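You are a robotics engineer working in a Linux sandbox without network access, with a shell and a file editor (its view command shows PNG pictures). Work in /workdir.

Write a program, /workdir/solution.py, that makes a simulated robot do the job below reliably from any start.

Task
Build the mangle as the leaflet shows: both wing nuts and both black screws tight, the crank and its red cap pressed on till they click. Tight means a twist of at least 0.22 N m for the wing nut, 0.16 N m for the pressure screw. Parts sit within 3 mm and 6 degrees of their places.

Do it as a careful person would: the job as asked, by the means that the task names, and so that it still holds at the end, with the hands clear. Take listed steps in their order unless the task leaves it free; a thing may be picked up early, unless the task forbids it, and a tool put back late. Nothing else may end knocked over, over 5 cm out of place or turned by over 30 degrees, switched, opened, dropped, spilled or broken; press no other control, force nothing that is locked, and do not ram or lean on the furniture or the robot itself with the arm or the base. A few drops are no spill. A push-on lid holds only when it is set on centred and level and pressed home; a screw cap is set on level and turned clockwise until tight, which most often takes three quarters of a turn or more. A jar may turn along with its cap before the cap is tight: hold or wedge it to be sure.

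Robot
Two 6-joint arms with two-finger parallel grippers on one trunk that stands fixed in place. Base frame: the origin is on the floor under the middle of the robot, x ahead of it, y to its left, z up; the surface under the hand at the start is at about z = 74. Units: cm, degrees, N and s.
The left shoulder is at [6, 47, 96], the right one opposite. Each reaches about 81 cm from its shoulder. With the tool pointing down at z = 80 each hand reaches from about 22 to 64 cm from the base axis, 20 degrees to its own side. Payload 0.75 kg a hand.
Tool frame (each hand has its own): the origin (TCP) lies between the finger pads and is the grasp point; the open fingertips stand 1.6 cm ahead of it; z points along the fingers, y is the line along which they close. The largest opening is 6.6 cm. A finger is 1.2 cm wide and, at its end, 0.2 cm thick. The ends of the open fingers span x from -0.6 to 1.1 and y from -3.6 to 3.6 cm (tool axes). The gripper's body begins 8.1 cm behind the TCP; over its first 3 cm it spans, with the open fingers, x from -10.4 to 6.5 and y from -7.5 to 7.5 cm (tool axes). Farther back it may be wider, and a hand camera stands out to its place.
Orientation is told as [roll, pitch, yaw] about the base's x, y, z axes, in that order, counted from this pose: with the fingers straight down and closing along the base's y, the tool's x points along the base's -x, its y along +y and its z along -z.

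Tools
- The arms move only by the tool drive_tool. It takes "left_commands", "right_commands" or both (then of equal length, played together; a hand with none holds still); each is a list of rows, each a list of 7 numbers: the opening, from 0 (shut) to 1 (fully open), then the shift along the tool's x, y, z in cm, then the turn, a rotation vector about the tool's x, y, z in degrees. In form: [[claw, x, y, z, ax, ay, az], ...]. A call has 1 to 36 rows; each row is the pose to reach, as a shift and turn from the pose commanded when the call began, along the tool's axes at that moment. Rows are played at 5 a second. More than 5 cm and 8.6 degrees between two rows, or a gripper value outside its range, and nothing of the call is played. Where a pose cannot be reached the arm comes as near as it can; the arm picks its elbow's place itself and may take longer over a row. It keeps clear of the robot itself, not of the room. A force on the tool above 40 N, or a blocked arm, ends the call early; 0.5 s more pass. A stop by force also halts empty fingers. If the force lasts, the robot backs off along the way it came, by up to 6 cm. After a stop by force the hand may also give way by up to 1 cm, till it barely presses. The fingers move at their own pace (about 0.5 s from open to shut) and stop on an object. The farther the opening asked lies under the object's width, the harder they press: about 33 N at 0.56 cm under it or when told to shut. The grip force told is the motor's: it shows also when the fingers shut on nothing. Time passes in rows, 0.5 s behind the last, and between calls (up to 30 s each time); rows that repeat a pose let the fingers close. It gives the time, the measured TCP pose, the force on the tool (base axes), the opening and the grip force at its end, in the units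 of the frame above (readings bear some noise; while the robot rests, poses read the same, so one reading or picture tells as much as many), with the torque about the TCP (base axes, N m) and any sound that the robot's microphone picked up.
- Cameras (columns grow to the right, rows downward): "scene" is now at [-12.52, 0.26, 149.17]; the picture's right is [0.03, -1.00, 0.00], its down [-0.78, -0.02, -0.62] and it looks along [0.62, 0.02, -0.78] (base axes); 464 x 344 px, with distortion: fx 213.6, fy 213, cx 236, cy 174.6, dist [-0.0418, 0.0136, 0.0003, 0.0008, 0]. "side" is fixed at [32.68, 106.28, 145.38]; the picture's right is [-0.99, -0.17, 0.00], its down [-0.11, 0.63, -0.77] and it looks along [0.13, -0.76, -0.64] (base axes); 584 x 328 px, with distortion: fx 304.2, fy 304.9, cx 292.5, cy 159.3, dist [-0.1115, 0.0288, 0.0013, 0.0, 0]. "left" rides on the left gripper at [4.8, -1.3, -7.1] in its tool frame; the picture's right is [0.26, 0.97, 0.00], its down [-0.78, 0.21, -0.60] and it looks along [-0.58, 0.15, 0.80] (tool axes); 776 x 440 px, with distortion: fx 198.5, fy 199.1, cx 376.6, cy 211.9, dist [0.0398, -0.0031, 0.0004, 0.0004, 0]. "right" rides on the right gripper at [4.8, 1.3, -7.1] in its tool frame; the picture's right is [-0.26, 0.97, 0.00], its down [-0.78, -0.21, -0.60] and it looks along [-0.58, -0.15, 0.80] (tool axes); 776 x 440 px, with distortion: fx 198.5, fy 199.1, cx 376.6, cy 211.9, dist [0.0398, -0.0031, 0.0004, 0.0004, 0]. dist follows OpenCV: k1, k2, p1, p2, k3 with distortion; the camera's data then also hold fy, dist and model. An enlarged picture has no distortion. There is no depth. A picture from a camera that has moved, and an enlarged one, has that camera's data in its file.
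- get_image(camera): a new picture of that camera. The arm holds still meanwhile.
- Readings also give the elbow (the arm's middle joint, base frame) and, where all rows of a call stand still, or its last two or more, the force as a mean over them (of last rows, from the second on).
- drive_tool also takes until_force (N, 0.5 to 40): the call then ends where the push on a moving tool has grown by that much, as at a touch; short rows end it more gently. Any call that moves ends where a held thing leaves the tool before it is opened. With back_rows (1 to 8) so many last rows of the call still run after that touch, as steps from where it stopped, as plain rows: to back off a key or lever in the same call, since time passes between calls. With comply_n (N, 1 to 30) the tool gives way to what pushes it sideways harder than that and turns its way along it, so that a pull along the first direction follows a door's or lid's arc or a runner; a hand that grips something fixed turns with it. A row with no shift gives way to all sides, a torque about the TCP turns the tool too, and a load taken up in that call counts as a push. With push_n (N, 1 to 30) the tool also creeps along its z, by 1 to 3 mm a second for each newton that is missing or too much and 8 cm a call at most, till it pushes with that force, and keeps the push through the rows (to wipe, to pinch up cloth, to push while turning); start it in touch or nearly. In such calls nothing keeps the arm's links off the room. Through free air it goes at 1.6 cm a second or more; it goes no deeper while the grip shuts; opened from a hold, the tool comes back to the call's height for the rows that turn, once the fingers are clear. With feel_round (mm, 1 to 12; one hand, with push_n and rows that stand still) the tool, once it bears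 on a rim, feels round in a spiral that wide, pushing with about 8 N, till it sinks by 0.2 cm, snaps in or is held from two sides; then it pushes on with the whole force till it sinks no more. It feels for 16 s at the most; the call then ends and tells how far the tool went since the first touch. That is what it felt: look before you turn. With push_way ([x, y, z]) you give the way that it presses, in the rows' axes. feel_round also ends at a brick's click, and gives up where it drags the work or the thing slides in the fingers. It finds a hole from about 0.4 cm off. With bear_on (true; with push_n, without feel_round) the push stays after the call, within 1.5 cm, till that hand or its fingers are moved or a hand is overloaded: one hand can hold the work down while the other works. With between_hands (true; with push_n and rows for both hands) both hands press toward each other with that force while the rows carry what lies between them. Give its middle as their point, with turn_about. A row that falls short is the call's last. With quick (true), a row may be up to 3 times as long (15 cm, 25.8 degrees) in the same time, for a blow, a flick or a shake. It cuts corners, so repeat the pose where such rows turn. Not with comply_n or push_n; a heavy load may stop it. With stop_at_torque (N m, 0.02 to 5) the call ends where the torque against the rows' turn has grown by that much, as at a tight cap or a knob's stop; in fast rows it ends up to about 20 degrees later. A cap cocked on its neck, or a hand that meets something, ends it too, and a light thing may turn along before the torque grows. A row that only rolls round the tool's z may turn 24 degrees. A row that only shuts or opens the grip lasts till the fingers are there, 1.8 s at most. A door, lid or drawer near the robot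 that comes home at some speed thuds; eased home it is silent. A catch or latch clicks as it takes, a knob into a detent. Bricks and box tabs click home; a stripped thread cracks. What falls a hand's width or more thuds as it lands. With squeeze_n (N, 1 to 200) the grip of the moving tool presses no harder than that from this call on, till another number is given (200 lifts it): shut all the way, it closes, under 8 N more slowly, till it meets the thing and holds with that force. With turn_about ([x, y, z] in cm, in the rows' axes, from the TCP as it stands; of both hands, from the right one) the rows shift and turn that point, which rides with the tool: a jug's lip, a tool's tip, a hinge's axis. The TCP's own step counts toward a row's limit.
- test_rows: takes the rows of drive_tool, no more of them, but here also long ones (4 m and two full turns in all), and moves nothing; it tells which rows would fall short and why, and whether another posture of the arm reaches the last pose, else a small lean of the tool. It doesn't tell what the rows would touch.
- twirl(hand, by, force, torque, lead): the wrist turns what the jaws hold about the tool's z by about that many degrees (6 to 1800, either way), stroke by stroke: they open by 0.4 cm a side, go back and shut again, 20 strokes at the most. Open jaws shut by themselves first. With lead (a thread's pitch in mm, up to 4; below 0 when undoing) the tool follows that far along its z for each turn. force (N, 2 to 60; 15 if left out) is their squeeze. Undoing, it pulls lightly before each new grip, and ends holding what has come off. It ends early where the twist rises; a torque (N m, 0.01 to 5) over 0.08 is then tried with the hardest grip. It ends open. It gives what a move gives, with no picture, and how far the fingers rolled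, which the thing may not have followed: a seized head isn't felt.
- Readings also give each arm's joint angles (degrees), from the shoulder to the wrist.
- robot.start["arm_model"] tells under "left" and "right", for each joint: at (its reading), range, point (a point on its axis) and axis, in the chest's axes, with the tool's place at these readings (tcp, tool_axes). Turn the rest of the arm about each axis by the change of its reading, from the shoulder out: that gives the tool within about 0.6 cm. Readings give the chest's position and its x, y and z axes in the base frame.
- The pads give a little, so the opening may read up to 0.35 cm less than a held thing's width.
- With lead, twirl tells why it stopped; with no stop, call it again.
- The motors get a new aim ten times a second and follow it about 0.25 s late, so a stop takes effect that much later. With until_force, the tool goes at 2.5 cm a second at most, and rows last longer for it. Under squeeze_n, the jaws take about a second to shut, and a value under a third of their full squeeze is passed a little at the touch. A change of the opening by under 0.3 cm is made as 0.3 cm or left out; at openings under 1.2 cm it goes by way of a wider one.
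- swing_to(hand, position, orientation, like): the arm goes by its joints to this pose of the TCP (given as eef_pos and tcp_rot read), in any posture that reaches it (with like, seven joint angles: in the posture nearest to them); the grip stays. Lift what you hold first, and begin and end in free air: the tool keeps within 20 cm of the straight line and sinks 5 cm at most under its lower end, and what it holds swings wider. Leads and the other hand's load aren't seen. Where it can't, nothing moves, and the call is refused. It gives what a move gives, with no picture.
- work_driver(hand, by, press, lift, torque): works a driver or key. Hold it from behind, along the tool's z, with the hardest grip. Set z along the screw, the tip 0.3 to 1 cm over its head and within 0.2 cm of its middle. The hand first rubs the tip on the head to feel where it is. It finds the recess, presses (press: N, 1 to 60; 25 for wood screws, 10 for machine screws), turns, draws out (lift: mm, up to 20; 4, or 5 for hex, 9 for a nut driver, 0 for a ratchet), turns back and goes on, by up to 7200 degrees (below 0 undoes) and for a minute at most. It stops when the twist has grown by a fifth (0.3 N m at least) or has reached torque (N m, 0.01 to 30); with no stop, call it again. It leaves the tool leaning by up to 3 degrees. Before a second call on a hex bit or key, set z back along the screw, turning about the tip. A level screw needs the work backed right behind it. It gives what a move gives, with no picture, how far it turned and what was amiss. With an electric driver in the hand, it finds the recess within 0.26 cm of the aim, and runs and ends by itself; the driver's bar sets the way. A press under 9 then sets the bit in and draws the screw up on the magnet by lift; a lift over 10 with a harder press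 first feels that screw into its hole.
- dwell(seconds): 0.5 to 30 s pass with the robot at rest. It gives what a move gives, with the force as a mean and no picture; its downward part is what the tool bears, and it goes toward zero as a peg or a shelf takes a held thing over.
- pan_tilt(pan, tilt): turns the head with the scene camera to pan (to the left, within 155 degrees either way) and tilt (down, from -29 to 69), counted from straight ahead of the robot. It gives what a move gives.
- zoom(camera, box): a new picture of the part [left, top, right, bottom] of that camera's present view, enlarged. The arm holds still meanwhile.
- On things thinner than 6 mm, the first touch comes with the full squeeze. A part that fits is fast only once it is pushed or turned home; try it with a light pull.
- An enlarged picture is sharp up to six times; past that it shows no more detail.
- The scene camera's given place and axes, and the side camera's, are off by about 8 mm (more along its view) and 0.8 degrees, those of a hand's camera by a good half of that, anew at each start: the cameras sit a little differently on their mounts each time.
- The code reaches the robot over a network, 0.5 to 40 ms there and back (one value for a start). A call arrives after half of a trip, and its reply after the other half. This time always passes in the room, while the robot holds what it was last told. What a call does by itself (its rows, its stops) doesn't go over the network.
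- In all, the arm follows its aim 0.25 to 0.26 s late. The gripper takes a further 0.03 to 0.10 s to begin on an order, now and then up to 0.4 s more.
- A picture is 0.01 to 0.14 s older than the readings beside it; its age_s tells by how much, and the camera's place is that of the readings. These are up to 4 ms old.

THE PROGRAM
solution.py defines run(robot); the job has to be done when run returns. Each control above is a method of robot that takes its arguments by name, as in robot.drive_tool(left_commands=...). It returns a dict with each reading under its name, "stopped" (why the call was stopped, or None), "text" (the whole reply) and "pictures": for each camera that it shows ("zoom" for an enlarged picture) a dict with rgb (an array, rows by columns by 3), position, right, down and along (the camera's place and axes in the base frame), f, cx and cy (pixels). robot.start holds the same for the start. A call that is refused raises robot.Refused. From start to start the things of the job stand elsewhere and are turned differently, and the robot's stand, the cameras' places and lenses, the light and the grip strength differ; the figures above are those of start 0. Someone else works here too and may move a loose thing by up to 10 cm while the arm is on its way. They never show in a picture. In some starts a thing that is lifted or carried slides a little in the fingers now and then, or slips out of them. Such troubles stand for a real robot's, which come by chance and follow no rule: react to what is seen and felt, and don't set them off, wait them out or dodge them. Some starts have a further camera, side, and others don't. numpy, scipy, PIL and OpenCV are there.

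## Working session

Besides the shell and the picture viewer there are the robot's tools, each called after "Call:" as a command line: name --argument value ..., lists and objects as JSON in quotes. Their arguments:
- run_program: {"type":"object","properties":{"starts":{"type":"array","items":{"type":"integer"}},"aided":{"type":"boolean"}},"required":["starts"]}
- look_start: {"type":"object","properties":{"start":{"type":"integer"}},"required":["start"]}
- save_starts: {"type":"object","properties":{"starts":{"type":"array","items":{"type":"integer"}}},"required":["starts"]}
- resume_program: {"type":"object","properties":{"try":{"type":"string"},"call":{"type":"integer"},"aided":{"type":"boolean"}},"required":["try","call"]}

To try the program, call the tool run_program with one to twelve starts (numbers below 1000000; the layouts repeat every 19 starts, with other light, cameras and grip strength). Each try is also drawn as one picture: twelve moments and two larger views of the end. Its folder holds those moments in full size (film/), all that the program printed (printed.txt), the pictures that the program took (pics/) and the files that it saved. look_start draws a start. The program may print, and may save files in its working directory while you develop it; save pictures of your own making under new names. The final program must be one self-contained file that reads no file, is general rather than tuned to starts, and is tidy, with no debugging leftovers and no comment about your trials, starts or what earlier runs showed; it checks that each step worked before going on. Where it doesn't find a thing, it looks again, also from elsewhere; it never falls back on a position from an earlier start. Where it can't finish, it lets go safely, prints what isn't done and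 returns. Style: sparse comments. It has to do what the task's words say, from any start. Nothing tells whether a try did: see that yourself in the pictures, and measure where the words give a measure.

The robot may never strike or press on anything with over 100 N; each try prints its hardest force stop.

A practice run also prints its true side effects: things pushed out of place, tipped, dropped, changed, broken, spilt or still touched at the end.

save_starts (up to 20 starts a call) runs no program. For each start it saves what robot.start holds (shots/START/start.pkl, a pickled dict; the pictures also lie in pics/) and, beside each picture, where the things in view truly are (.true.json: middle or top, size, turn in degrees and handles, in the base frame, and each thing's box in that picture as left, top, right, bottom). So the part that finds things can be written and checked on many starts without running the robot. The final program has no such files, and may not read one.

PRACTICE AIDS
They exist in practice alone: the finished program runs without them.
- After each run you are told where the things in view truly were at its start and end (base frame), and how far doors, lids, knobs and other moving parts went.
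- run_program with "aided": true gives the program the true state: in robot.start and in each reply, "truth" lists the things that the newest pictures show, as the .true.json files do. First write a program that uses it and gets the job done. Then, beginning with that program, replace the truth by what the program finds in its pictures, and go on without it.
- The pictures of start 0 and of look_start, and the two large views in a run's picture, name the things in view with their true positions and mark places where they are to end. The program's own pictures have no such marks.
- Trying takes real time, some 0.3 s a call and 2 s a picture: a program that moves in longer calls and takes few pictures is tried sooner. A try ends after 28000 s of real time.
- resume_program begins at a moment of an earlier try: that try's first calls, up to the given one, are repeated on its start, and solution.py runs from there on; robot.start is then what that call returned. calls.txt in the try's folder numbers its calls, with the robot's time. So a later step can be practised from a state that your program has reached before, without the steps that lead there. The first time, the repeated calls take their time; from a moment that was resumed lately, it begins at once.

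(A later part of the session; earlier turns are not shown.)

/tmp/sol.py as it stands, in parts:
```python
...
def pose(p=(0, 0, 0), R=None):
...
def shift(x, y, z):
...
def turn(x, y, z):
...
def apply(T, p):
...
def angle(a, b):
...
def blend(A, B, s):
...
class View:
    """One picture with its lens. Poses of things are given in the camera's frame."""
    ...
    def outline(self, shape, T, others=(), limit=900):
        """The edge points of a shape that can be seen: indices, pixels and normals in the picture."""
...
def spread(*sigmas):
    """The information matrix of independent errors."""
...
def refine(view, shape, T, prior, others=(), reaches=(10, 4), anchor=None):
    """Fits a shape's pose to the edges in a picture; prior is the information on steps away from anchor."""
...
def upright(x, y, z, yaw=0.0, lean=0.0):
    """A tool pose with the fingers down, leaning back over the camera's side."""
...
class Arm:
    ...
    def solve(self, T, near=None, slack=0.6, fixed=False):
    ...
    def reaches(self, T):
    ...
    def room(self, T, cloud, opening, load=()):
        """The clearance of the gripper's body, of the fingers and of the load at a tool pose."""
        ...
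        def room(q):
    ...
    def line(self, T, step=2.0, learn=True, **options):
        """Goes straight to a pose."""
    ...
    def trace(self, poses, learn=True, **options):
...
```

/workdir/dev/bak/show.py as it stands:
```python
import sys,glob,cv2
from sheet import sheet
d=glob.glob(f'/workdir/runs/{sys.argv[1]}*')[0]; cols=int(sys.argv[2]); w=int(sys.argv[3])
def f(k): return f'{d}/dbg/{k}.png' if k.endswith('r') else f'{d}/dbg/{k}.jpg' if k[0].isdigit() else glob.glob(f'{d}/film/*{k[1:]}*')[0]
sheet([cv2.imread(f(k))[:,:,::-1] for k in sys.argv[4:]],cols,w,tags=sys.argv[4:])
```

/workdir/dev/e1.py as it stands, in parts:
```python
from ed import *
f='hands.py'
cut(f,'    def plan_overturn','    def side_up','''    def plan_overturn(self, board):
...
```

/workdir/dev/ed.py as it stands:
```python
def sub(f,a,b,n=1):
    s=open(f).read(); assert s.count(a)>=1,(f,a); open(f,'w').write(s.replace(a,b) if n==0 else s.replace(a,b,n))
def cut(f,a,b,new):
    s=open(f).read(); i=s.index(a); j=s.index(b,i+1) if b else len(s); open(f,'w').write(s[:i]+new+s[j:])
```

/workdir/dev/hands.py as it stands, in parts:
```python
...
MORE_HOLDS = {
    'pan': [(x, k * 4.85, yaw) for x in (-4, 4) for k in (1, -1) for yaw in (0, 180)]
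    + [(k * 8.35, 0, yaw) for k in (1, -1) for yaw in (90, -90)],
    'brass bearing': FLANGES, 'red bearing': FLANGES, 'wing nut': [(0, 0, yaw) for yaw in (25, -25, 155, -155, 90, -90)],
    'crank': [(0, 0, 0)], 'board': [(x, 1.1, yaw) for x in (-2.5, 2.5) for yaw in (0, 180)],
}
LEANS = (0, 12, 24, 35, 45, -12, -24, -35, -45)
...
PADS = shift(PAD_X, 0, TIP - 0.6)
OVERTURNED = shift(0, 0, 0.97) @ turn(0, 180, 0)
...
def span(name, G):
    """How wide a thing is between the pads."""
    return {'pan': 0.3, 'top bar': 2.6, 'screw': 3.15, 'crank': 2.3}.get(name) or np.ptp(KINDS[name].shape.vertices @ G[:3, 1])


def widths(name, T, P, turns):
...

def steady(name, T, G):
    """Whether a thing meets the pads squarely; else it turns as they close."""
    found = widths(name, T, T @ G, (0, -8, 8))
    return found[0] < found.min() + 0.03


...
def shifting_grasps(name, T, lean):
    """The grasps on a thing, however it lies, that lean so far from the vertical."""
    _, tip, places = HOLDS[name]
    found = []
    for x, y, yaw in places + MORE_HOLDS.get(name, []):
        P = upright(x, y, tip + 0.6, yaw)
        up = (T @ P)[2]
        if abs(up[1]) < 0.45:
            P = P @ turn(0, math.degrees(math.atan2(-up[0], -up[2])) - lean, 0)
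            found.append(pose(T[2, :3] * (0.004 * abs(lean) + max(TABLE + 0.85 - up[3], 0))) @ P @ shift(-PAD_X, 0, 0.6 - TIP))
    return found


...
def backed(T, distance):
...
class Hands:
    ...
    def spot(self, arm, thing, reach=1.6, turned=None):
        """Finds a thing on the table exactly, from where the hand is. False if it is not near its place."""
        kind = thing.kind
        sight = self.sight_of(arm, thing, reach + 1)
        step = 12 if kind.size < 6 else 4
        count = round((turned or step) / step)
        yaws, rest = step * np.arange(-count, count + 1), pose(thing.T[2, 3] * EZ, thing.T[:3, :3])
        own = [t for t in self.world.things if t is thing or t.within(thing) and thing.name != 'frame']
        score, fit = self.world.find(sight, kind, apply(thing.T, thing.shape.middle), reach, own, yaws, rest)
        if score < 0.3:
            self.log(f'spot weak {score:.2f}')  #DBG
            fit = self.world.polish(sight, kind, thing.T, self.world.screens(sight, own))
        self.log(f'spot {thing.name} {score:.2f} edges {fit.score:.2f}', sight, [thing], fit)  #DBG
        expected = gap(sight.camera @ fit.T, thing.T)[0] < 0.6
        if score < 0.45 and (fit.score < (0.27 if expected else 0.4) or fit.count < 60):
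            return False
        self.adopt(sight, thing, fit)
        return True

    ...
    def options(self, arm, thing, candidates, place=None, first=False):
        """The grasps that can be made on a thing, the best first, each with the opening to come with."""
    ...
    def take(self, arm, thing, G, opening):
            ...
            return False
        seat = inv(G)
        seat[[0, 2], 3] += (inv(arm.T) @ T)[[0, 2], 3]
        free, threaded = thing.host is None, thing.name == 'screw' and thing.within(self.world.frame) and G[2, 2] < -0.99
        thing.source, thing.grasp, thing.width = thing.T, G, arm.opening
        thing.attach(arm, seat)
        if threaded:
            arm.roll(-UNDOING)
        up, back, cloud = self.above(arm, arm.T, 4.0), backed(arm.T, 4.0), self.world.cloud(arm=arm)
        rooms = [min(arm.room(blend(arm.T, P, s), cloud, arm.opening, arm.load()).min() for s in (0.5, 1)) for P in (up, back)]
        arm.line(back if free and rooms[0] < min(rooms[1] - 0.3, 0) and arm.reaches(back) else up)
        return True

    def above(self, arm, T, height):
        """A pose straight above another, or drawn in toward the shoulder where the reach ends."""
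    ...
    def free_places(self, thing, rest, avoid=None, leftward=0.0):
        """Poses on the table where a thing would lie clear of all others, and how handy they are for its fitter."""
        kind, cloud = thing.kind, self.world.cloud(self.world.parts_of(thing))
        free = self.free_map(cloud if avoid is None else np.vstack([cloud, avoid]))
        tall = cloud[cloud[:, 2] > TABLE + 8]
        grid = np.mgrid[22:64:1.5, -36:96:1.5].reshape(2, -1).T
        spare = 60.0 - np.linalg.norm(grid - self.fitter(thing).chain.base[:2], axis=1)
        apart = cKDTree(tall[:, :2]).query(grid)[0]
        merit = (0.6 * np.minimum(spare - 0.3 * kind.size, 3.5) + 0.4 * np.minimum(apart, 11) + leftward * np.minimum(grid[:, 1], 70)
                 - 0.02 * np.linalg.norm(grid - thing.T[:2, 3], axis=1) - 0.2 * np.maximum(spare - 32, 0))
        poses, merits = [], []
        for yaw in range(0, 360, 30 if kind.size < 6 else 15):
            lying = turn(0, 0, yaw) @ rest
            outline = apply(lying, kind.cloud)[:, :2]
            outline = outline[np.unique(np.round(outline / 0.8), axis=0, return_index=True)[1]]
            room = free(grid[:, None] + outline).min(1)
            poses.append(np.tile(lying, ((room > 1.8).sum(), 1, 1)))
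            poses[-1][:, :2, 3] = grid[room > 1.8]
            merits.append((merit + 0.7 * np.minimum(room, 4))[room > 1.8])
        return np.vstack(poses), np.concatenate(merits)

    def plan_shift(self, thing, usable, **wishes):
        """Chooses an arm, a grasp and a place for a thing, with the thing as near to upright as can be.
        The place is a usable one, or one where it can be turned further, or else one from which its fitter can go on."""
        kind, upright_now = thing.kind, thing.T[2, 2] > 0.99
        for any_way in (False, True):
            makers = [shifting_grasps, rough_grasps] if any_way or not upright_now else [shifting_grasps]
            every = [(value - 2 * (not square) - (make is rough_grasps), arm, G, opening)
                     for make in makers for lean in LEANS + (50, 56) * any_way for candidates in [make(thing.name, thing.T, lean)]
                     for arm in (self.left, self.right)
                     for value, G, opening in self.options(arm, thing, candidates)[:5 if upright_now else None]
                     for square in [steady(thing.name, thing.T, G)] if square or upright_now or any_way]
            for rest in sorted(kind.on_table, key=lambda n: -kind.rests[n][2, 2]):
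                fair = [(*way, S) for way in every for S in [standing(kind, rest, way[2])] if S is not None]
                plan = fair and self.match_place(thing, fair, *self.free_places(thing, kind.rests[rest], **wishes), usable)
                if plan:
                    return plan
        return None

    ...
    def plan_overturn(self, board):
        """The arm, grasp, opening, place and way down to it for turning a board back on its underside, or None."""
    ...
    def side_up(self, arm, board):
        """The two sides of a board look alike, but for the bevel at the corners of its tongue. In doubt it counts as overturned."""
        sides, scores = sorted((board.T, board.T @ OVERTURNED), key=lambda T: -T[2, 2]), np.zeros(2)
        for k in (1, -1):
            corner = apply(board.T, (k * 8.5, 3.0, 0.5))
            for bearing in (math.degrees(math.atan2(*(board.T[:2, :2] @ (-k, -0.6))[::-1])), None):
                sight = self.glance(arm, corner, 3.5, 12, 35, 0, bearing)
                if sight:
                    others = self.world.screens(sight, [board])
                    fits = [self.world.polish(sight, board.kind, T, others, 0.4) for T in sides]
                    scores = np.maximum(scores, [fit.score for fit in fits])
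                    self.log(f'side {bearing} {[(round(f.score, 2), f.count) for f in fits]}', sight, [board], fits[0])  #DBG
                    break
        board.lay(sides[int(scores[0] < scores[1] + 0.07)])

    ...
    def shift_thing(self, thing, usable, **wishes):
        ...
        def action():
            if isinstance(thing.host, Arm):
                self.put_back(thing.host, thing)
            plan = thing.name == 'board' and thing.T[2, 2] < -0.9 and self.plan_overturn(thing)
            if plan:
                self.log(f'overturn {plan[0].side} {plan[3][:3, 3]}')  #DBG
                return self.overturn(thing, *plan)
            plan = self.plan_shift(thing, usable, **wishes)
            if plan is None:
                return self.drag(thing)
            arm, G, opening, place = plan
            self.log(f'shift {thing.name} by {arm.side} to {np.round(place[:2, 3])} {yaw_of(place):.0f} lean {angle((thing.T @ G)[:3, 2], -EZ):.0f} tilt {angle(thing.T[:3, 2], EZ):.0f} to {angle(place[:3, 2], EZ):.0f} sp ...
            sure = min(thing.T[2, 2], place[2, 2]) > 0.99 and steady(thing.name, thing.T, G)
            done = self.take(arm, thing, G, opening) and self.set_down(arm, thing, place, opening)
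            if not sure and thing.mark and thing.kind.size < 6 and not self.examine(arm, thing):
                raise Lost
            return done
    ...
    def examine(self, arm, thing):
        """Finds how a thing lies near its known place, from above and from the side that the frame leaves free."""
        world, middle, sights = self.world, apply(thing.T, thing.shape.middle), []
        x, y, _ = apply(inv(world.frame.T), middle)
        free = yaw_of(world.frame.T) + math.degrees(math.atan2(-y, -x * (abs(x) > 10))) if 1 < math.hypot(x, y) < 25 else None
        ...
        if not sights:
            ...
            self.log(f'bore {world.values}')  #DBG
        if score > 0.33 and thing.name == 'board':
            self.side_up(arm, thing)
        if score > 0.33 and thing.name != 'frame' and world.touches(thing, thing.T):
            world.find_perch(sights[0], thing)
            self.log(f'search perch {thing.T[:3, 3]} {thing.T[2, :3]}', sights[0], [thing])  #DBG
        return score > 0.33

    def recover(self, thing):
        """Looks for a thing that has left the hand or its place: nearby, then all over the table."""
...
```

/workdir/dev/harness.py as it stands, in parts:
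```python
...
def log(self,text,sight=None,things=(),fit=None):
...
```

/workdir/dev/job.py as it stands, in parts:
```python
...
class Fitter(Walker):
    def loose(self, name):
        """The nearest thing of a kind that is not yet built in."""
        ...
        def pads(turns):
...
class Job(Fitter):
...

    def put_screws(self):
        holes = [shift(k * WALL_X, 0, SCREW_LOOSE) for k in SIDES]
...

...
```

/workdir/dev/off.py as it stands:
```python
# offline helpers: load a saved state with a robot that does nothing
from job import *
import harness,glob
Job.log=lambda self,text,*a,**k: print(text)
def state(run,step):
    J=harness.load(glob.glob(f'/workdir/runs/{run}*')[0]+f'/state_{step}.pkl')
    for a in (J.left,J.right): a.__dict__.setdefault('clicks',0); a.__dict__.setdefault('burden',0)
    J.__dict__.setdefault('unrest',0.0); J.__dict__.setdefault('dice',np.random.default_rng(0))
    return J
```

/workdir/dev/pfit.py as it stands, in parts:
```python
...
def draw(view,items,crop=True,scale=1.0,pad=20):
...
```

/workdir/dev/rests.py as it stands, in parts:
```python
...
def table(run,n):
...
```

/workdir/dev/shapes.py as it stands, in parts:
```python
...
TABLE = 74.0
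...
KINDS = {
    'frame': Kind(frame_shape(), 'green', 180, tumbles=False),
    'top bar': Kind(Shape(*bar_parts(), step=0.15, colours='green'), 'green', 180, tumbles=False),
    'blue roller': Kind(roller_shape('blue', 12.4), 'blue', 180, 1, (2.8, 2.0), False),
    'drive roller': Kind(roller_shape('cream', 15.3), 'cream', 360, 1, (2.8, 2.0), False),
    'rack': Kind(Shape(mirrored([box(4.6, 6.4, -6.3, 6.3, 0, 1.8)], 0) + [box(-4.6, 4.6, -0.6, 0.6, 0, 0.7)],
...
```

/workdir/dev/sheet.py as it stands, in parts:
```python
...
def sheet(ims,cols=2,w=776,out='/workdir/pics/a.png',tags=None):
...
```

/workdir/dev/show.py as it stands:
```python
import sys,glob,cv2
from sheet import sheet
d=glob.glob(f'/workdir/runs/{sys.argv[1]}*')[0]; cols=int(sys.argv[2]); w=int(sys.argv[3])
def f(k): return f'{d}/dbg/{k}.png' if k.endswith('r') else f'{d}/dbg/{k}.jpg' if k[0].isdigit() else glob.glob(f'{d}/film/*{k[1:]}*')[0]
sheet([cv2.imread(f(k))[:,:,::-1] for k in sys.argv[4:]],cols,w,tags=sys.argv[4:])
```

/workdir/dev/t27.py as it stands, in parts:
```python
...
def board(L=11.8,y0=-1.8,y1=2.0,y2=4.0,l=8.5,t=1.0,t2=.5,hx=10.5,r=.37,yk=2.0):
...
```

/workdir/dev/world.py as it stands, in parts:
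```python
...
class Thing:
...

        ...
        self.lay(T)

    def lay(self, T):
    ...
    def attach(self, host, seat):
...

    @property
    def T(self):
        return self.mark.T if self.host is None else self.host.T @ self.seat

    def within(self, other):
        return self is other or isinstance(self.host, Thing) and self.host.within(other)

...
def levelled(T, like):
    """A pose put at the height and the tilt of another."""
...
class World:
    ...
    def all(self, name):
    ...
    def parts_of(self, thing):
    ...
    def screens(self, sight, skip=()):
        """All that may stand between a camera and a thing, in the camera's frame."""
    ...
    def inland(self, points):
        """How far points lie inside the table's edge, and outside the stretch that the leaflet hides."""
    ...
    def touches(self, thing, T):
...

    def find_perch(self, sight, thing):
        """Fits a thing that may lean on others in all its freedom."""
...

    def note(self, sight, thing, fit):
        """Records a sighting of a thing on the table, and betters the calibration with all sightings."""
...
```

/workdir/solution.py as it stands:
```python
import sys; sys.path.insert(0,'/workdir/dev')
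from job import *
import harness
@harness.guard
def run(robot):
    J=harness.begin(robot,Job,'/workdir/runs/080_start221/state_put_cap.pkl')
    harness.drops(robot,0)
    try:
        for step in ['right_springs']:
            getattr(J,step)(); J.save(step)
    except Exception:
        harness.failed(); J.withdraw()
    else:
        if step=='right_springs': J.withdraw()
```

```bash
cd /workdir/dev; cat > /tmp/e.py <<'EOF'
from ed import *
sub('hands.py',"""'board': [(x, 1.1, yaw) for x in (-2.5, 2.5) for yaw in (0, 180)],""",
"""
    'board': [(k * x, 1.1 if x < 8 else 0.1, yaw) for x in (2.5, 5, 7.3, 10.3) for k in (1, -1) for yaw in (0, 180)],""")
sub('hands.py',"'crank': [(0, 0, 0)], \n","'crank': [(0, 0, 0)],\n")
sub('hands.py','''    """How wide a thing is between the pads."""
''','''    """How wide a thing is between the pads."""
    if name == 'board' and abs((G @ PADS)[0, 3]) > 9.3:
        return 3.77
''')
sub('hands.py','''    found = []
    for x, y, yaw in places + MORE_HOLDS.get(name, []):
        P = upright(x, y, tip + 0.6, yaw)
        up = (T @ P)[2]
        if abs(up[1]) < 0.45:
''','''    found, z = [], min(tip + 0.6, KINDS[name].high[2] - 0.85) if T[2, 2] < -0.5 else tip + 0.6
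    for x, y, yaw in places + MORE_HOLDS.get(name, []):
        P = upright(x, y, z, yaw)
        up = (T @ P)[2]
        if abs(up[1]) < (0.65 if name == 'board' else 0.45):
''')
sub('hands.py','''        step = 12 if kind.size < 6 else 4
''','''        if thing.name == 'board' and thing.perched:
            score = self.world.find_perch([sight], thing)
            self.log(f'spot perch {score:.2f} {thing.T[:3, 3]} {thing.T[2, :3]}', sight, [thing])  #DBG
            return score > 0.3
        step = 12 if kind.size < 6 else 4
''')
sub('hands.py','''        up, back, cloud = self.above(arm, arm.T, 4.0), backed(arm.T, 4.0), self.world.cloud(arm=arm)
        rooms = [min(arm.room(blend(arm.T, P, s), cloud, arm.opening, arm.load()).min() for s in (0.5, 1)) for P in (up, back)]
        arm.line(back if free and rooms[0] < min(rooms[1] - 0.3, 0) and arm.reaches(back) else up)
        return True
''','''        arm.trace(self.way_out(arm, thing) if free else self.straight(arm.T, self.above(arm, arm.T, 4.0)))
        return True

    def straight(self, start, end):
        return [blend(start, end, s) for s in np.linspace(0, 1, math.ceil(gap(start, end)[0] / 2 - 0.01) + 1)[1:]] or [end]

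    def way_out(self, arm, thing):
        """The poses by which a thing that has been gripped is lifted; one that lies under something is drawn out first."""
        start, cloud, load = arm.T, self.world.cloud(arm=arm), arm.load()
        ways = [self.straight(start, end) for end in (self.above(arm, start, 4.0), backed(start, 4.0))]
        for distance in (5, -5, 9, -9, 13, -13) if thing.name == 'board' else ():
            out = pose(distance * thing.T[:3, 0] + 0.3 * EZ) @ start
            ways.append(self.straight(start, out) + self.straight(out, self.above(arm, out, 4.0)))
        ways = ways[:1] + [way for way in ways[1:] if all(arm.reaches(P) for P in way)]
        rooms = np.array([sum(min(arm.room(P, cloud, arm.opening, load).min(), 0) for P in way[-2:]) for way in ways])
        rooms -= [0.02 * len(way) + 0.3 * (way is not ways[0]) for way in ways]
        self.log(f'way out {rooms}') if rooms.argmax() else None  #DBG
        return ways[rooms.argmax()]
''')
sub('hands.py',"""every = [(value - 2 * (not square) - (make is rough_grasps), arm, G, opening)""",
"""every = [(value - 2 * (not square) - (make is rough_grasps) - overhang(thing.name, G), arm, G, opening)""")
sub('hands.py','''def steady(name, T, G):''','''def overhang(name, G):
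    """How much a grasp suffers from lying off the middle of a board."""
    return 0.5 * max(abs((G @ PADS)[0, 3]) - 2.5, 0) if name == 'board' else 0.0


def steady(name, T, G):''')
sub('hands.py',"""self.options(arm, thing, candidates)[:5 if upright_now else None]""",
"""self.options(arm, thing, candidates)[:5 if upright_now and thing.name != 'board' else None]""")
sub('hands.py',"""            if not sure and thing.mark and thing.kind.size < 6 and not self.examine(arm, thing):""",
"""            if not sure and thing.mark and (thing.kind.size < 6 or thing.name == 'board' and done) and not self.examine(arm, thing):""")
sub('hands.py',"""plan = thing.name == 'board' and thing.T[2, 2] < -0.9 and self.plan_overturn(thing)""",
"""plan = thing.name == 'board' and thing.T[2, 2] < -0.9 and not thing.perched and self.plan_overturn(thing)""")
cut('hands.py',"""        if score > 0.33 and thing.name == 'board':
            self.side_up(arm, thing)""","""        return score > 0.33""","""        if score > 0.33 and thing.name != 'frame' and world.touches(thing, thing.T):
            world.find_perch(sights if thing.name == 'board' else sights[:1], thing)
            self.log(f'search perch {thing.T[:3, 3]} {thing.T[2, :3]}', sights[0], [thing])  #DBG
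        if score > 0.33 and thing.name == 'board':
            self.side_up(arm, thing)
""")
sub('hands.py',"""        for k in (1, -1):
            corner = apply(board.T, (k * 8.5, 3.0, 0.5))""","""        for k in () if board.perched else (1, -1):
            corner = apply(board.T, (k * 8.5, 3.0, 0.5))""")
sub('hands.py',"""                 - 0.02 * np.linalg.norm(grid - thing.T[:2, 3], axis=1) - 0.2 * np.maximum(spare - 32, 0))""",
"""                 - 0.02 * np.linalg.norm(grid - thing.T[:2, 3], axis=1) - 0.2 * np.maximum(spare - 32, 0)
                 + 0.15 * np.minimum(self.world.inland(grid), 9))""")
sub('world.py','''    def within(self, other):''','''    @property
    def perched(self):
        """Whether it lies on or against another thing rather than on the table."""
        return not any((np.abs(self.T[2, 2:] - rest[2, 2:]) < (0.002, 0.1)).all() for rest in self.kind.rests)

    def within(self, other):''')
cut('world.py','    def find_perch(self, sight, thing):','    def note(self','''    def find_perch(self, sights, thing):
        """Fits a thing that may lean on others in all its freedom; gives the score."""
        kind, middle, found = thing.kind, shift(*thing.kind.shape.middle), []
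        a, b = np.minimum(120 / (kind.high - kind.low)[1::-1], 20)
        tilts = [(0, 0), (a, 0), (-a, 0), (0, b), (0, -b)] + [(0, k * 3 * b) for k in (1, -1) if b < 10]
        views = [(sight, self.screens(sight, self.parts_of(thing))) for sight in sights]
        for (sight, others), tilt, far in product(views, tilts, (1, 0.9) if kind.size > 6 else (1,)):
            X = inv(sight.camera) @ thing.T @ middle @ turn(*tilt, 0)
            X = pose(far * X[:3, 3], X[:3, :3]) @ inv(middle)
            T = sight.camera @ refine(sight.view, kind.shape, X, spread(0.8, 0.8, 0.8, a, b, 5), others, (20, 10, 5, 3)).T
            if apply(T, kind.shape.vertices)[:, 2].min() > TABLE - 0.6:
                found.append(T)

        def rated(T):
            fits = [refine(sight.view, kind.shape, inv(sight.camera) @ T, spread(0.15, 0.15, 0.15, 0.4, 0.4, 0.4), others, (6, 3))
                    for sight, others in views]
            return sum(f.score * f.count for f in fits) / max(sum(f.count for f in fits), 0.4 * seen, 1)
        seen = sum(len(sight.view.outline(kind.shape, inv(sight.camera) @ thing.T, others)[0]) for sight, others in views)
        score, T = max([(rated(thing.T) + (0 if thing.perched else 0.08), thing.T)] + [(rated(T), T) for T in found], key=lambda f: f[0])
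        thing.lay(T)
        return score

''')
EOF
PYTHONPATH=. python /tmp/e.py; sed -n 24,32p hands.py; cat > t90.py <<'EOF'
from off import *
import sys,time,pickle
from world import Sight
from pfit import draw
from sheet import sheet
def sight(run,k):
    d=glob.glob(f'/workdir/runs/{run}*')[0]; o=harness.load(f'{d}/dbg/{k}.pkl'); v=o['view']
    view=View(dict(rgb=cv2.imread(f'{d}/dbg/{k}r.png')[:,:,::-1],f=v['f'][0],fy=v['f'][1],cx=v['c'][0]+.5,cy=v['c'][1]+.5,dist=v['dist'],position=v['told'][:3,3],right=v['told'][:3,0],down=v['told'][:3,1],along=v['told'][:3,2]),v['tint'])
    class S: pass
    s=S(); s.view=view; s.camera=o['camera']; s.screens=o['items'][0][2][:2]; s.T=o['camera']@o['priors'][0]; return s
ims=[]
for run,ks in (('080_start222',(169,170)),('080_start222',(184,185)),('080_start218',(151,152)),('080_start218',(156,157))):
    J=state(run,'put_screws'); ss=[sight(run,k) for k in ks]
    b=J.loose('board'); b.lay(ss[0].T); t=time.time()
    sc=J.world.find_perch(ss,b); print(run,ks,round(sc,2),apply(b.T,b.shape.middle),b.T[2,:3],b.perched,round(time.time()-t,1))
    ims+=[draw(s.view,[(b.shape,inv(s.camera)@b.T,J.world.screens(s,[b]))],False) for s in ss]
    b.lay(min((b.T,b.T@OVERTURNED),key=lambda T:T[2,2])); t=time.time()
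    p=J.plan_shift(b,lambda p:False)
    print(p and (p[0].side,(p[1]@PADS)[:3,3],p[2],p[3][:3,3],angle((b.T@p[1])[:3,2],-EZ)),round(time.time()-t,1))
    if p:
        arm=p[0]; arm.q=arm.solve(b.T@p[1]); arm.fix=np.eye(4); arm.opening=span('board',p[1]); b.attach(arm,inv(p[1])); print(len(J.way_out(arm,b)))
sheet(ims,3,520)
EOF
python t90.py
```

```text
}
FLANGES = [(k * 0.985, 0, yaw) for k in (1, -1) for yaw in (0, 180)]
MORE_HOLDS = {
    'pan': [(x, k * 4.85, yaw) for x in (-4, 4) for k in (1, -1) for yaw in (0, 180)]
    + [(k * 8.35, 0, yaw) for k in (1, -1) for yaw in (90, -90)],
    'brass bearing': FLANGES, 'red bearing': FLANGES, 'wing nut': [(0, 0, yaw) for yaw in (25, -25, 155, -155, 90, -90)],
    'crank': [(0, 0, 0)],
    'board': [(k * x, 1.1 if x < 8 else 0.1, yaw) for x in (2.5, 5, 7.3, 10.3) for k in (1, -1) for yaw in (0, 180)],
}
080_start222 (169, 170) 0.88 [50.26 23.05 78.62] [ 0.03 -0.08  1.  ] True 1.3
('left', array([-10.3 ,   0.1 ,   0.12]), 5.57, array([58.  , 40.5 , 74.97]), 4.8130899532760365) 0.8
way out [-0.94 -1.26 -1.34 -0.4  -1.5  -0.44 -2.46]
5
080_start222 (184, 185) 0.83 [51.48 22.49 77.72] [ 0.02 -0.1   0.99] True 1.2
('left', array([-7.3 ,  1.1 ,  0.07]), 6.6, array([58.  , 40.5 , 74.97]), 13.217453307348288) 0.8
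way out [-0.87 -1.29 -1.36 -0.4  -1.4  -2.41]
5
080_start218 (151, 152) 0.8 [55.58 51.97 76.13] [ 0.1  -0.08  0.99] True 1.5
('left', array([2.5 , 1.1 , 0.12]), 6.6, array([34.  , 46.5 , 74.97]), 4.779237544559442) 0.4Traceback (most recent call last):
  File "/workdir/dev/t90.py", line 21, in <module>
    arm=p[0]; arm.q=arm.solve(b.T@p[1]); arm.fix=np.eye(4); arm.opening=span('board',p[1]); b.attach(arm,inv(p[1])); print(len(J.way_out(arm,b)))
                                                                                                                               ~~~~~~~~~^^^^^^^
  File "/workdir/dev/hands.py", line 411, in way_out
    rooms -= [0.02 * len(way) + 0.3 * (way is not ways[0]) for way in ways]
numpy._core._exceptions._UFuncOutputCastingError: Cannot cast ufunc 'subtract' output from dtype('float64') to dtype('int64') with casting rule 'same_kind'
```

View /workdir/pics/a.png

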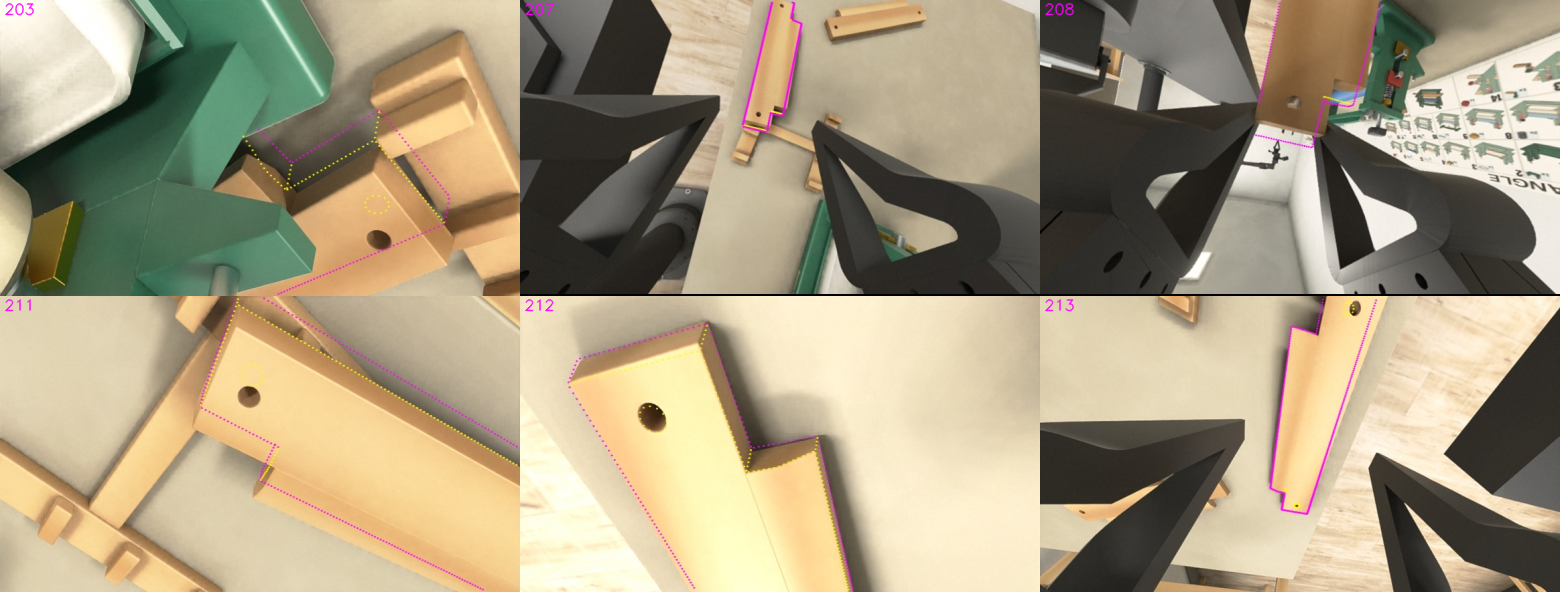

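```bash
cd /workdir/dev; cat > /tmp/e.py <<'EOF'
from ed import *
cut('hands.py',"        rooms = np.array([sum(min(arm.room(P, cloud","        self.log(f'way out","""        rooms = [np.minimum([arm.room(P, cloud, arm.opening, load) for P in way], 0) for way in ways]
        rooms = np.array([r[:, :2].min() + r[-2:, 2].sum() - 0.02 * len(r) - 0.3 * (r is not rooms[0]) for r in rooms])
""")
sub('hands.py',"""        if score > 0.33 and thing.name != 'frame' and world.touches(thing, thing.T):""","""        if score > 0.33 and thing.name != 'frame' and (thing.name == 'board' or world.touches(thing, thing.T)):""")
sub('world.py',"""        thing.lay(T)
        return score

    def note""","""        low = thing.name == 'board' and apply(T, kind.shape.vertices)[:, 2].max() < TABLE + 1.5
        thing.lay(levelled(T, kind.rests[int(T[2, 2] < 0)]) if low else T)
        return score

    def note""")
EOF
PYTHONPATH=. python /tmp/e.py; python -c "
from job import *
print([r[2] for r in KINDS['board'].rests])"; sed -i "s/('080_start218',(156,157)))/('080_start218',(156,157)),('080_start218',(209,210)),('080_start210',(146,147)))/" t90.py; python t90.py; python drive.py 080_start222 put_screws
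```

```text
[array([ 0.,  0.,  1., 74.]), array([-3.96261319e-04,  0.00000000e+00, -9.99999921e-01,  7.49711491e+01])]
080_start222 (169, 170) 0.88 [50.26 23.05 78.62] [ 0.03 -0.08  1.  ] True 1.6
('left', array([-10.3 ,   0.1 ,   0.12]), 5.57, array([58.  , 40.5 , 74.97]), 4.8130899532760365) 1.0
way out [-0.94 -1.26 -1.55 -0.4  -1.98 -0.44 -2.6 ]
5
080_start222 (184, 185) 0.83 [51.48 22.49 77.72] [ 0.02 -0.1   0.99] True 1.5
('left', array([-7.3 ,  1.1 ,  0.07]), 6.6, array([58.  , 40.5 , 74.97]), 13.217453307348288) 1.1
way out [-0.87 -1.29 -1.36 -0.4  -1.67 -2.49]
5
080_start218 (151, 152) 0.8 [55.58 51.97 76.13] [ 0.1  -0.08  0.99] True 2.0
('left', array([2.5 , 1.1 , 0.12]), 6.6, array([34.  , 46.5 , 74.97]), 4.779237544559442) 0.6
2
080_start218 (156, 157) 0.78 [55.62 51.83 76.3 ] [ 0.1  -0.23  0.97] True 1.8
('left', array([2.5 , 1.1 , 0.12]), 6.6, array([34.  , 46.5 , 74.97]), 13.36105731596143) 0.8
2
080_start218 (209, 210) 0.84 [31.59 63.39 75.55] [ 0.09 -0.02  1.  ] True 1.9
('left', array([2.5 , 1.1 , 0.12]), 6.6, array([31.  , 64.5 , 74.97]), 1.0663380474440987) 0.9
2
080_start210 (146, 147) 0.88 [46.58 68.02 74.49] [0. 0. 1.] False 2.3
('left', array([-2.5 ,  1.1 ,  0.12]), 6.6, array([46.  , 67.5 , 74.97]), 0.0) 0.9
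2
080_start222 949
```

View /workdir/pics/a.png

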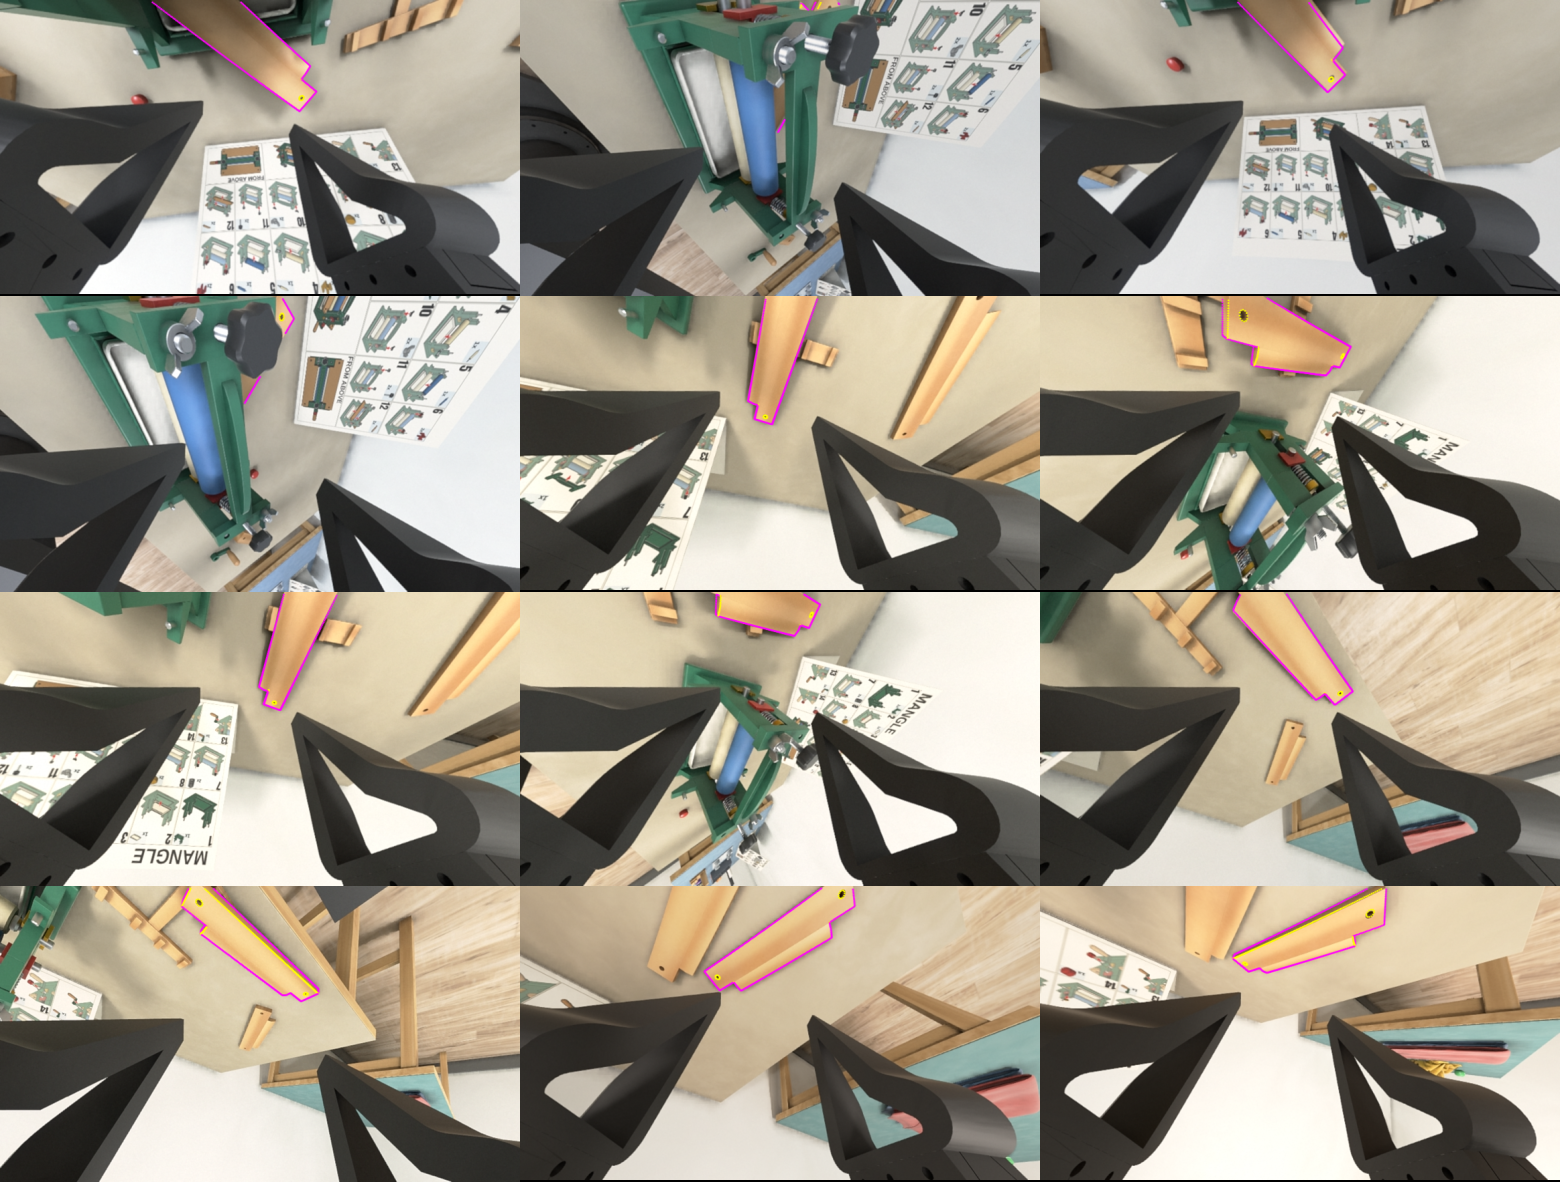

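Call:
resume_program --try "080_start222" --call 949

```text
start 222: the program ran to its end; ended at 1741 s after 151 calls; force stops 0; side effects: none; picture: runs/083_start222/film.png
truly, at the start (base frame, cm): mangle frame middle [55.3, 22.0, 83.8], turned -95.0 degrees; drip pan middle [63.6, -11.1, 75.0], turned -104.0 degrees; drive roller middle [47.7, 40.7, 76.8], turned -85.0 degrees; pressure roller middle [45.7, 48.2, 76.8], turned -85.0 degrees; top bar middle [33.5, 18.9, 75.3], turned -86.0 degrees; brass bearing middle [44.7, -9.8, 75.1], turned -103.0 degrees; sliding bearing middle [38.0, 2.1, 75.7], turned -74.0 degrees; coil spring middle [38.8, -8.1, 75.4], turned -82.0 degrees; spring button middle [29.7, -11.6, 74.7], turned -76.0 degrees; feed board middle [49.9, 57.2, 74.5], turned -1.0 degrees; brass bearing middle [32.5, -4.3, 75.1], turned -105.0 degrees; sliding bearing middle [39.1, -2.6, 75.7], turned -92.0 degrees; coil spring middle [52.0, -7.9, 75.4], turned -56.0 degrees; spring button middle [35.9, -15.1, 74.7], turned -93.0 degrees; feed board middle [48.4, 68.5, 74.5], turned -17.0 degrees; wing nut middle [60.0, 5.3, 75.0], turned 5.0 degrees
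truly, at the end (base frame, cm): mangle frame middle [41.6, 21.7, 83.8], turned -95.0 degrees; drip pan middle [41.6, 21.6, 76.6], turned -95.0 degrees; drive roller middle [41.6, 20.5, 80.4], turned 175.0 degrees; pressure roller middle [41.4, 21.9, 84.3], turned 175.0 degrees; top bar middle [41.6, 21.6, 91.9], turned -95.0 degrees; brass bearing middle [40.7, 11.3, 79.7], turned 85.0 degrees; sliding bearing middle [42.5, 32.2, 85.6], turned -95.0 degrees; coil spring middle [42.7, 32.1, 87.5], turned -31.0 degrees; spring button middle [42.8, 32.1, 89.0], turned -21.0 degrees; feed board middle [46.8, 24.3, 81.0], turned 67.0 degrees; brass bearing middle [42.6, 32.2, 79.7], turned -95.0 degrees; sliding bearing middle [40.7, 11.2, 85.6], turned -95.0 degrees; coil spring middle [40.8, 11.2, 87.5], turned 32.0 degrees; spring button middle [41.0, 11.2, 89.0], turned -39.0 degrees; feed board middle [48.4, 68.5, 74.5], turned -17.0 degrees; wing nut middle [43.8, 11.0, 92.8], turned 33.0 degrees
 1376 s  The board has slipped from the fingers.
 1403 s  Looking for the board.
 1441 s  Looking for the board.
 1496 s  Looking for the board.
 1552 s  Looking for the board.
 1594 s  Looking for the board.
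 1636 s  Looking for the board.
 1660 s  Looking for the board.
 1698 s  Looking for the board.
", line 605, in persist
    raise Trouble(f'could not {what} the {thing.name}')
world.Trouble: could not move the board

real 361 cpu 86 MB 180
```

```bash
cd /workdir/dev; ./lg 083 | grep -v "locate\|^\[.*\]  *\(feed\|lower\|push\|settle\|rubbed\)" | cut -c1-140 | head -90; python drive.py 080_start218 put_screws
```

```text
[949 1355s] fetch board lean 0 height 0.2
[954 1364s] spot board 0.90 edges 0.88 <2>
[959 1369s] take board left miss [0.02 -0.04 0.09 0.11 0.13 0.17] opening 5.72 settle [0.17, 0.05]
 [961] drive_tool stopped=stopped in row 26 (left hand): the held thing left the tool; the commanded pose is now the measured one heard=None
[961 1376s] recover board near [53.08 26.87 74. ]
[965 1382s] search board 0.50 [54.97 28.13 74. ] [0. -0. 1.]
[969 1391s] search board 0.48 [50.88 28.78 75.7 ] [0. 0. 1.] [(36, 1.0, 1.7), (33, -1.0, 2.7), (30, 1.0, 0.0), (29, -1.0, 1.0), (18, 1.0, 7.
[969 1391s] search board 0.48 [50.88 28.78 75.7 ] [0. 0. 1.] [(36, 1.0, 1.7), (33, -1.0, 2.7), (30, 1.0, 0.0), (29, -1.0, 1.0), (18, 1.0, 7.
[969 1391s] search perch [50.42 27.24 79.63] [0.3 -0.62 0.72] <5>
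[969 1391s] shift board by left to [34. 50.] -90 lean 40 tilt 136 to 180 span 3.7 3.8
[971 1403s] spot perch 0.15 [49.15 27.74 84.06] [-0.3 -0.72 -0.63] <6>
[971 1403s] recover board near [49.15 27.74 74. ]
[974 1409s] search board 0.33 [56.65 24.65 76.67] [-0. -0. -1.]
[978 1418s] search board 0.00 [56.65 24.65 76.67] [-0. -0. -1.] [] <7>
[978 1418s] search board 0.00 [56.65 24.65 76.67] [-0. -0. -1.] [] <8>
[980 1420s] search board 0.55 [54.17 25.87 74. ] [-0. 0. 1.]
[984 1430s] search board 0.47 [50.78 28.93 75.7 ] [-0. -0. 1.] [(34, 1.0, 1.7), (29, -1.0, 2.7), (27, -1.0, 1.0), (26, 1.0, 0.0), (22, 1.0, 
[984 1430s] search board 0.47 [50.78 28.93 75.7 ] [-0. -0. 1.] [(34, 1.0, 1.7), (29, -1.0, 2.7), (27, -1.0, 1.0), (26, 1.0, 0.0), (22, 1.0, 
[984 1430s] search perch [50.13 26.81 78.96] [0.3 -0.62 0.73] <11>
[984 1430s] shift board by left to [34. 50.] -90 lean 40 tilt 137 to 180 span 3.8 3.8
[986 1441s] spot perch 0.05 [49.98 26.87 78.96] [-0.28 0.56 -0.78] <12>
[986 1441s] recover board near [49.98 26.87 74. ]
[989 1447s] search board 0.33 [68.51 25.17 74. ] [-0. -0. 1.]
[993 1455s] search board 0.00 [68.51 25.17 74. ] [-0. -0. 1.] [] <13>
[993 1455s] search board 0.00 [68.51 25.17 74. ] [-0. -0. 1.] [] <14>
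[995 1460s] search board 0.59 [53.45 25.66 74.97] [-0. 0. -1.]
[999 1469s] search board 0.49 [51.38 29.33 74.97] [-0. 0. -1.] [(29, 1.0, 0.0), (29, -1.0, 1.0), (27, 1.0, 1.7), (24, -1.0, 2.7), (18, 1.0, 
[999 1469s] search board 0.49 [51.38 29.33 74.97] [-0. 0. -1.] [(29, 1.0, 0.0), (29, -1.0, 1.0), (27, 1.0, 1.7), (24, -1.0, 2.7), (18, 1.0, 
[999 1469s] search perch [51.38 29.33 74.97] [-0. 0. -1.] <17>
[1001 1479s] side 34.37656275066719 [(0.0, 0), (0.0, 0)] <18>
[1004 1489s] side -83.69592021602796 [(0.01, 248), (0.01, 231)] <19>
[1004 1489s] shift board by left to [58. 42.] 90 lean 24 tilt 180 to 180 span 5.8 5.8
[1006 1496s] spot board 0.34 edges 0.38 <20>
[1006 1496s] recover board near [51.38 29.33 74. ]
[1008 1500s] search board 0.51 [54.8 26.32 74. ] [0. -0. 1.]
[1012 1509s] search board 0.32 [49.41 31.68 81.7 ] [-0. -0. 1.] [(10, 1.0, 7.7), (9, -1.0, 8.7), (6, -1.0, 1.0), (5, 1.0, 0.0)] <21>
[1012 1509s] search board 0.32 [49.41 31.68 81.7 ] [-0. -0. 1.] [(10, 1.0, 7.7), (9, -1.0, 8.7), (6, -1.0, 1.0), (5, 1.0, 0.0)] <22>
[1014 1513s] search board 0.49 [51.91 26.63 74. ] [-0. -0. 1.]
[1018 1522s] search board 0.49 [50.9 28.59 75.7 ] [-0. -0. 1.] [(38, 1.0, 1.7), (34, -1.0, 2.7), (30, 1.0, 0.0), (30, -1.0, 1.0), (19, 1.0, 
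[1018 1522s] search board 0.49 [50.9 28.59 75.7 ] [-0. -0. 1.] [(38, 1.0, 1.7), (34, -1.0, 2.7), (30, 1.0, 0.0), (30, -1.0, 1.0), (19, 1.0, 
[1018 1522s] search perch [50.71 28.68 75.45] [-0.03 -0.05 1. ] <25>
[1018 1522s] shift board by left to [58. 45.] 90 lean 35 tilt 176 to 180 span 5.8 5.8
[1021 1535s] spot perch 0.34 [51.31 28.95 81.86] [-0.35 -0.02 -0.94] <26>
[1021 1535s] shift board by left to [58. 45.] 90 lean 12 tilt 159 to 180 span 5.8 5.8
[1023 1543s] spot perch 0.30 [50.97 29.38 83.5 ] [-0.36 -0.37 -0.86] <27>
[1023 1543s] shift board by left to [58. 44.] 90 lean 22 tilt 149 to 180 span 4.0 3.8
[1025 1552s] spot perch 0.30 [50.32 27.73 83.34] [-0.49 -0.18 -0.85] <28>
[1025 1552s] recover board near [50.32 27.73 74. ]
[1028 1558s] search board 0.33 [68.31 24.74 74. ] [-0. 0. 1.]
[1032 1567s] search board 0.00 [68.31 24.74 74. ] [-0. 0. 1.] [] <29>
[1032 1567s] search board 0.00 [68.31 24.74 74. ] [-0. 0. 1.] [] <30>
[1034 1571s] search board 0.57 [53.8 25.87 74.97] [-0. -0. -1.]
[1038 1581s] search board 0.47 [50.28 32.15 74. ] [-0. 0. 1.] [(30, 1.0, 0.0), (28, 1.0, 1.7), (27, -1.0, 1.0), (26, -1.0, 2.7), (23, -1.0, 
[1038 1581s] search board 0.47 [50.28 32.15 74. ] [-0. 0. 1.] [(30, 1.0, 0.0), (28, 1.0, 1.7), (27, -1.0, 1.0), (26, -1.0, 2.7), (23, -1.0, 
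[1038 1581s] search perch [50.28 32.15 74. ] [-0. 0. 1.] <33>
[1040 1588s] side None [(0.02, 147), (0.02, 159)] <34>
[1040 1588s] shift board by left to [58. 40.] 90 lean 24 tilt 180 to 180 span 5.8 5.8
[1042 1594s] spot weak 0.30
[1042 1594s] spot board 0.30 edges 0.26 <35>
[1042 1594s] recover board near [50.28 32.15 74. ]
[1044 1599s] search board 0.28 [66.66 29.52 74. ] [-0. -0. 1.]
[1048 1607s] search board 0.00 [66.66 29.52 74. ] [-0. -0. 1.] [] <36>
[1048 1607s] search board 0.00 [66.66 29.52 74. ] [-0. -0. 1.] [] <37>
[1050 1612s] search board 0.45 [53.8 24.3 74. ] [0. -0. 1.]
[1054 1621s] search board 0.48 [50.9 29.2 75.7] [-0. -0. 1.] [(35, 1.0, 1.7), (31, -1.0, 2.7), (31, -1.0, 1.0), (30, 1.0, 0.0), (23, -1.0, 8
[1054 1621s] search board 0.48 [50.9 29.2 75.7] [-0. -0. 1.] [(35, 1.0, 1.7), (31, -1.0, 2.7), (31, -1.0, 1.0), (30, 1.0, 0.0), (23, -1.0, 8
[1054 1621s] search perch [50.82 29.18 75.65] [-0.11 0.01 0.99] <40>
[1054 1621s] shift board by left to [58. 42.] 90 lean 24 tilt 174 to 180 span 5.8 5.8
[1056 1632s] spot perch 0.37 [49.51 26.38 81.28] [-0. -0.61 -0.79] <41>
[1056 1632s] shift board by left to [34. 50.] -90 lean 44 tilt 143 to 180 span 3.6 3.8
[1058 1636s] spot perch 0.06 [49.69 25.95 79.81] [-0.02 0.56 -0.83] <42>
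[1058 1636s] recover board near [49.69 25.95 74. ]
[1061 1642s] search board 0.56 [53.92 25.24 74. ] [0. -0. 1.]
[1065 1649s] search board 0.48 [51.06 29.34 75.7 ] [-0. -0. 1.] [(35, 1.0, 1.7), (31, -1.0, 2.7), (29, 1.0, 7.7), (28, 1.0, 0.0), (28, -1.0,
[1065 1649s] search board 0.48 [51.06 29.34 75.7 ] [-0. -0. 1.] [(35, 1.0, 1.7), (31, -1.0, 2.7), (29, 1.0, 7.7), (28, 1.0, 0.0), (28, -1.0,
[1065 1649s] search perch [50.05 26.54 79.55] [0.16 -0.61 0.78] <45>
[1065 1649s] shift board by left to [34. 50.] -90 lean 39 tilt 141 to 180 span 3.7 3.8
[1067 1660s] spot perch 0.07 [47.77 29.13 81.36] [-0.36 -0.59 -0.73] <46>
[1067 1660s] recover board near [47.77 29.13 74. ]
[1070 1665s] search board 0.32 [61.44 23.77 81.7 ] [0. -0. 1.]
[1074 1674s] search board 0.00 [61.44 23.77 81.7 ] [0. -0. 1.] [] <47>
[1074 1674s] search board 0.00 [61.44 23.77 81.7 ] [0. -0. 1.] [] <48>
[1076 1676s] search board 0.47 [54.64 25.32 74. ] [0. -0. 1.]
[1080 1686s] search board 0.46 [49.63 32.4 74. ] [-0. -0. 1.] [(37, 1.0, 0.0), (34, -1.0, 1.0), (32, -1.0, 2.7), (29, 1.0, 1.7), (14, 1.0, 7
[1080 1686s] search board 0.46 [49.63 32.4 74. ] [-0. -0. 1.] [(37, 1.0, 0.0), (34, -1.0, 1.0), (32, -1.0, 2.7), (29, 1.0, 1.7), (14, 1.0, 7
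[1080 1686s] search perch [49.63 32.4 74. ] [-0. -0. 1.] <51>
[1082 1693s] side None [(0.02, 153), (0.01, 141)] <52>
[1082 1693s] shift board by left to [58. 40.] 90 lean 35 tilt 180 to 180 span 5.8 5.8
[1084 1698s] spot weak 0.00
[1084 1698s] spot board 0.00 edges 0.03 <53>
080_start218 872
```

```bash
cd /workdir/dev; python show.py 083 3 520 3 4 5 6 11 12 26 41; ls /workdir/runs/083*/film | tail -3
```

```text
09_1193s.png
10_1479s.png
11_1741s.png
```

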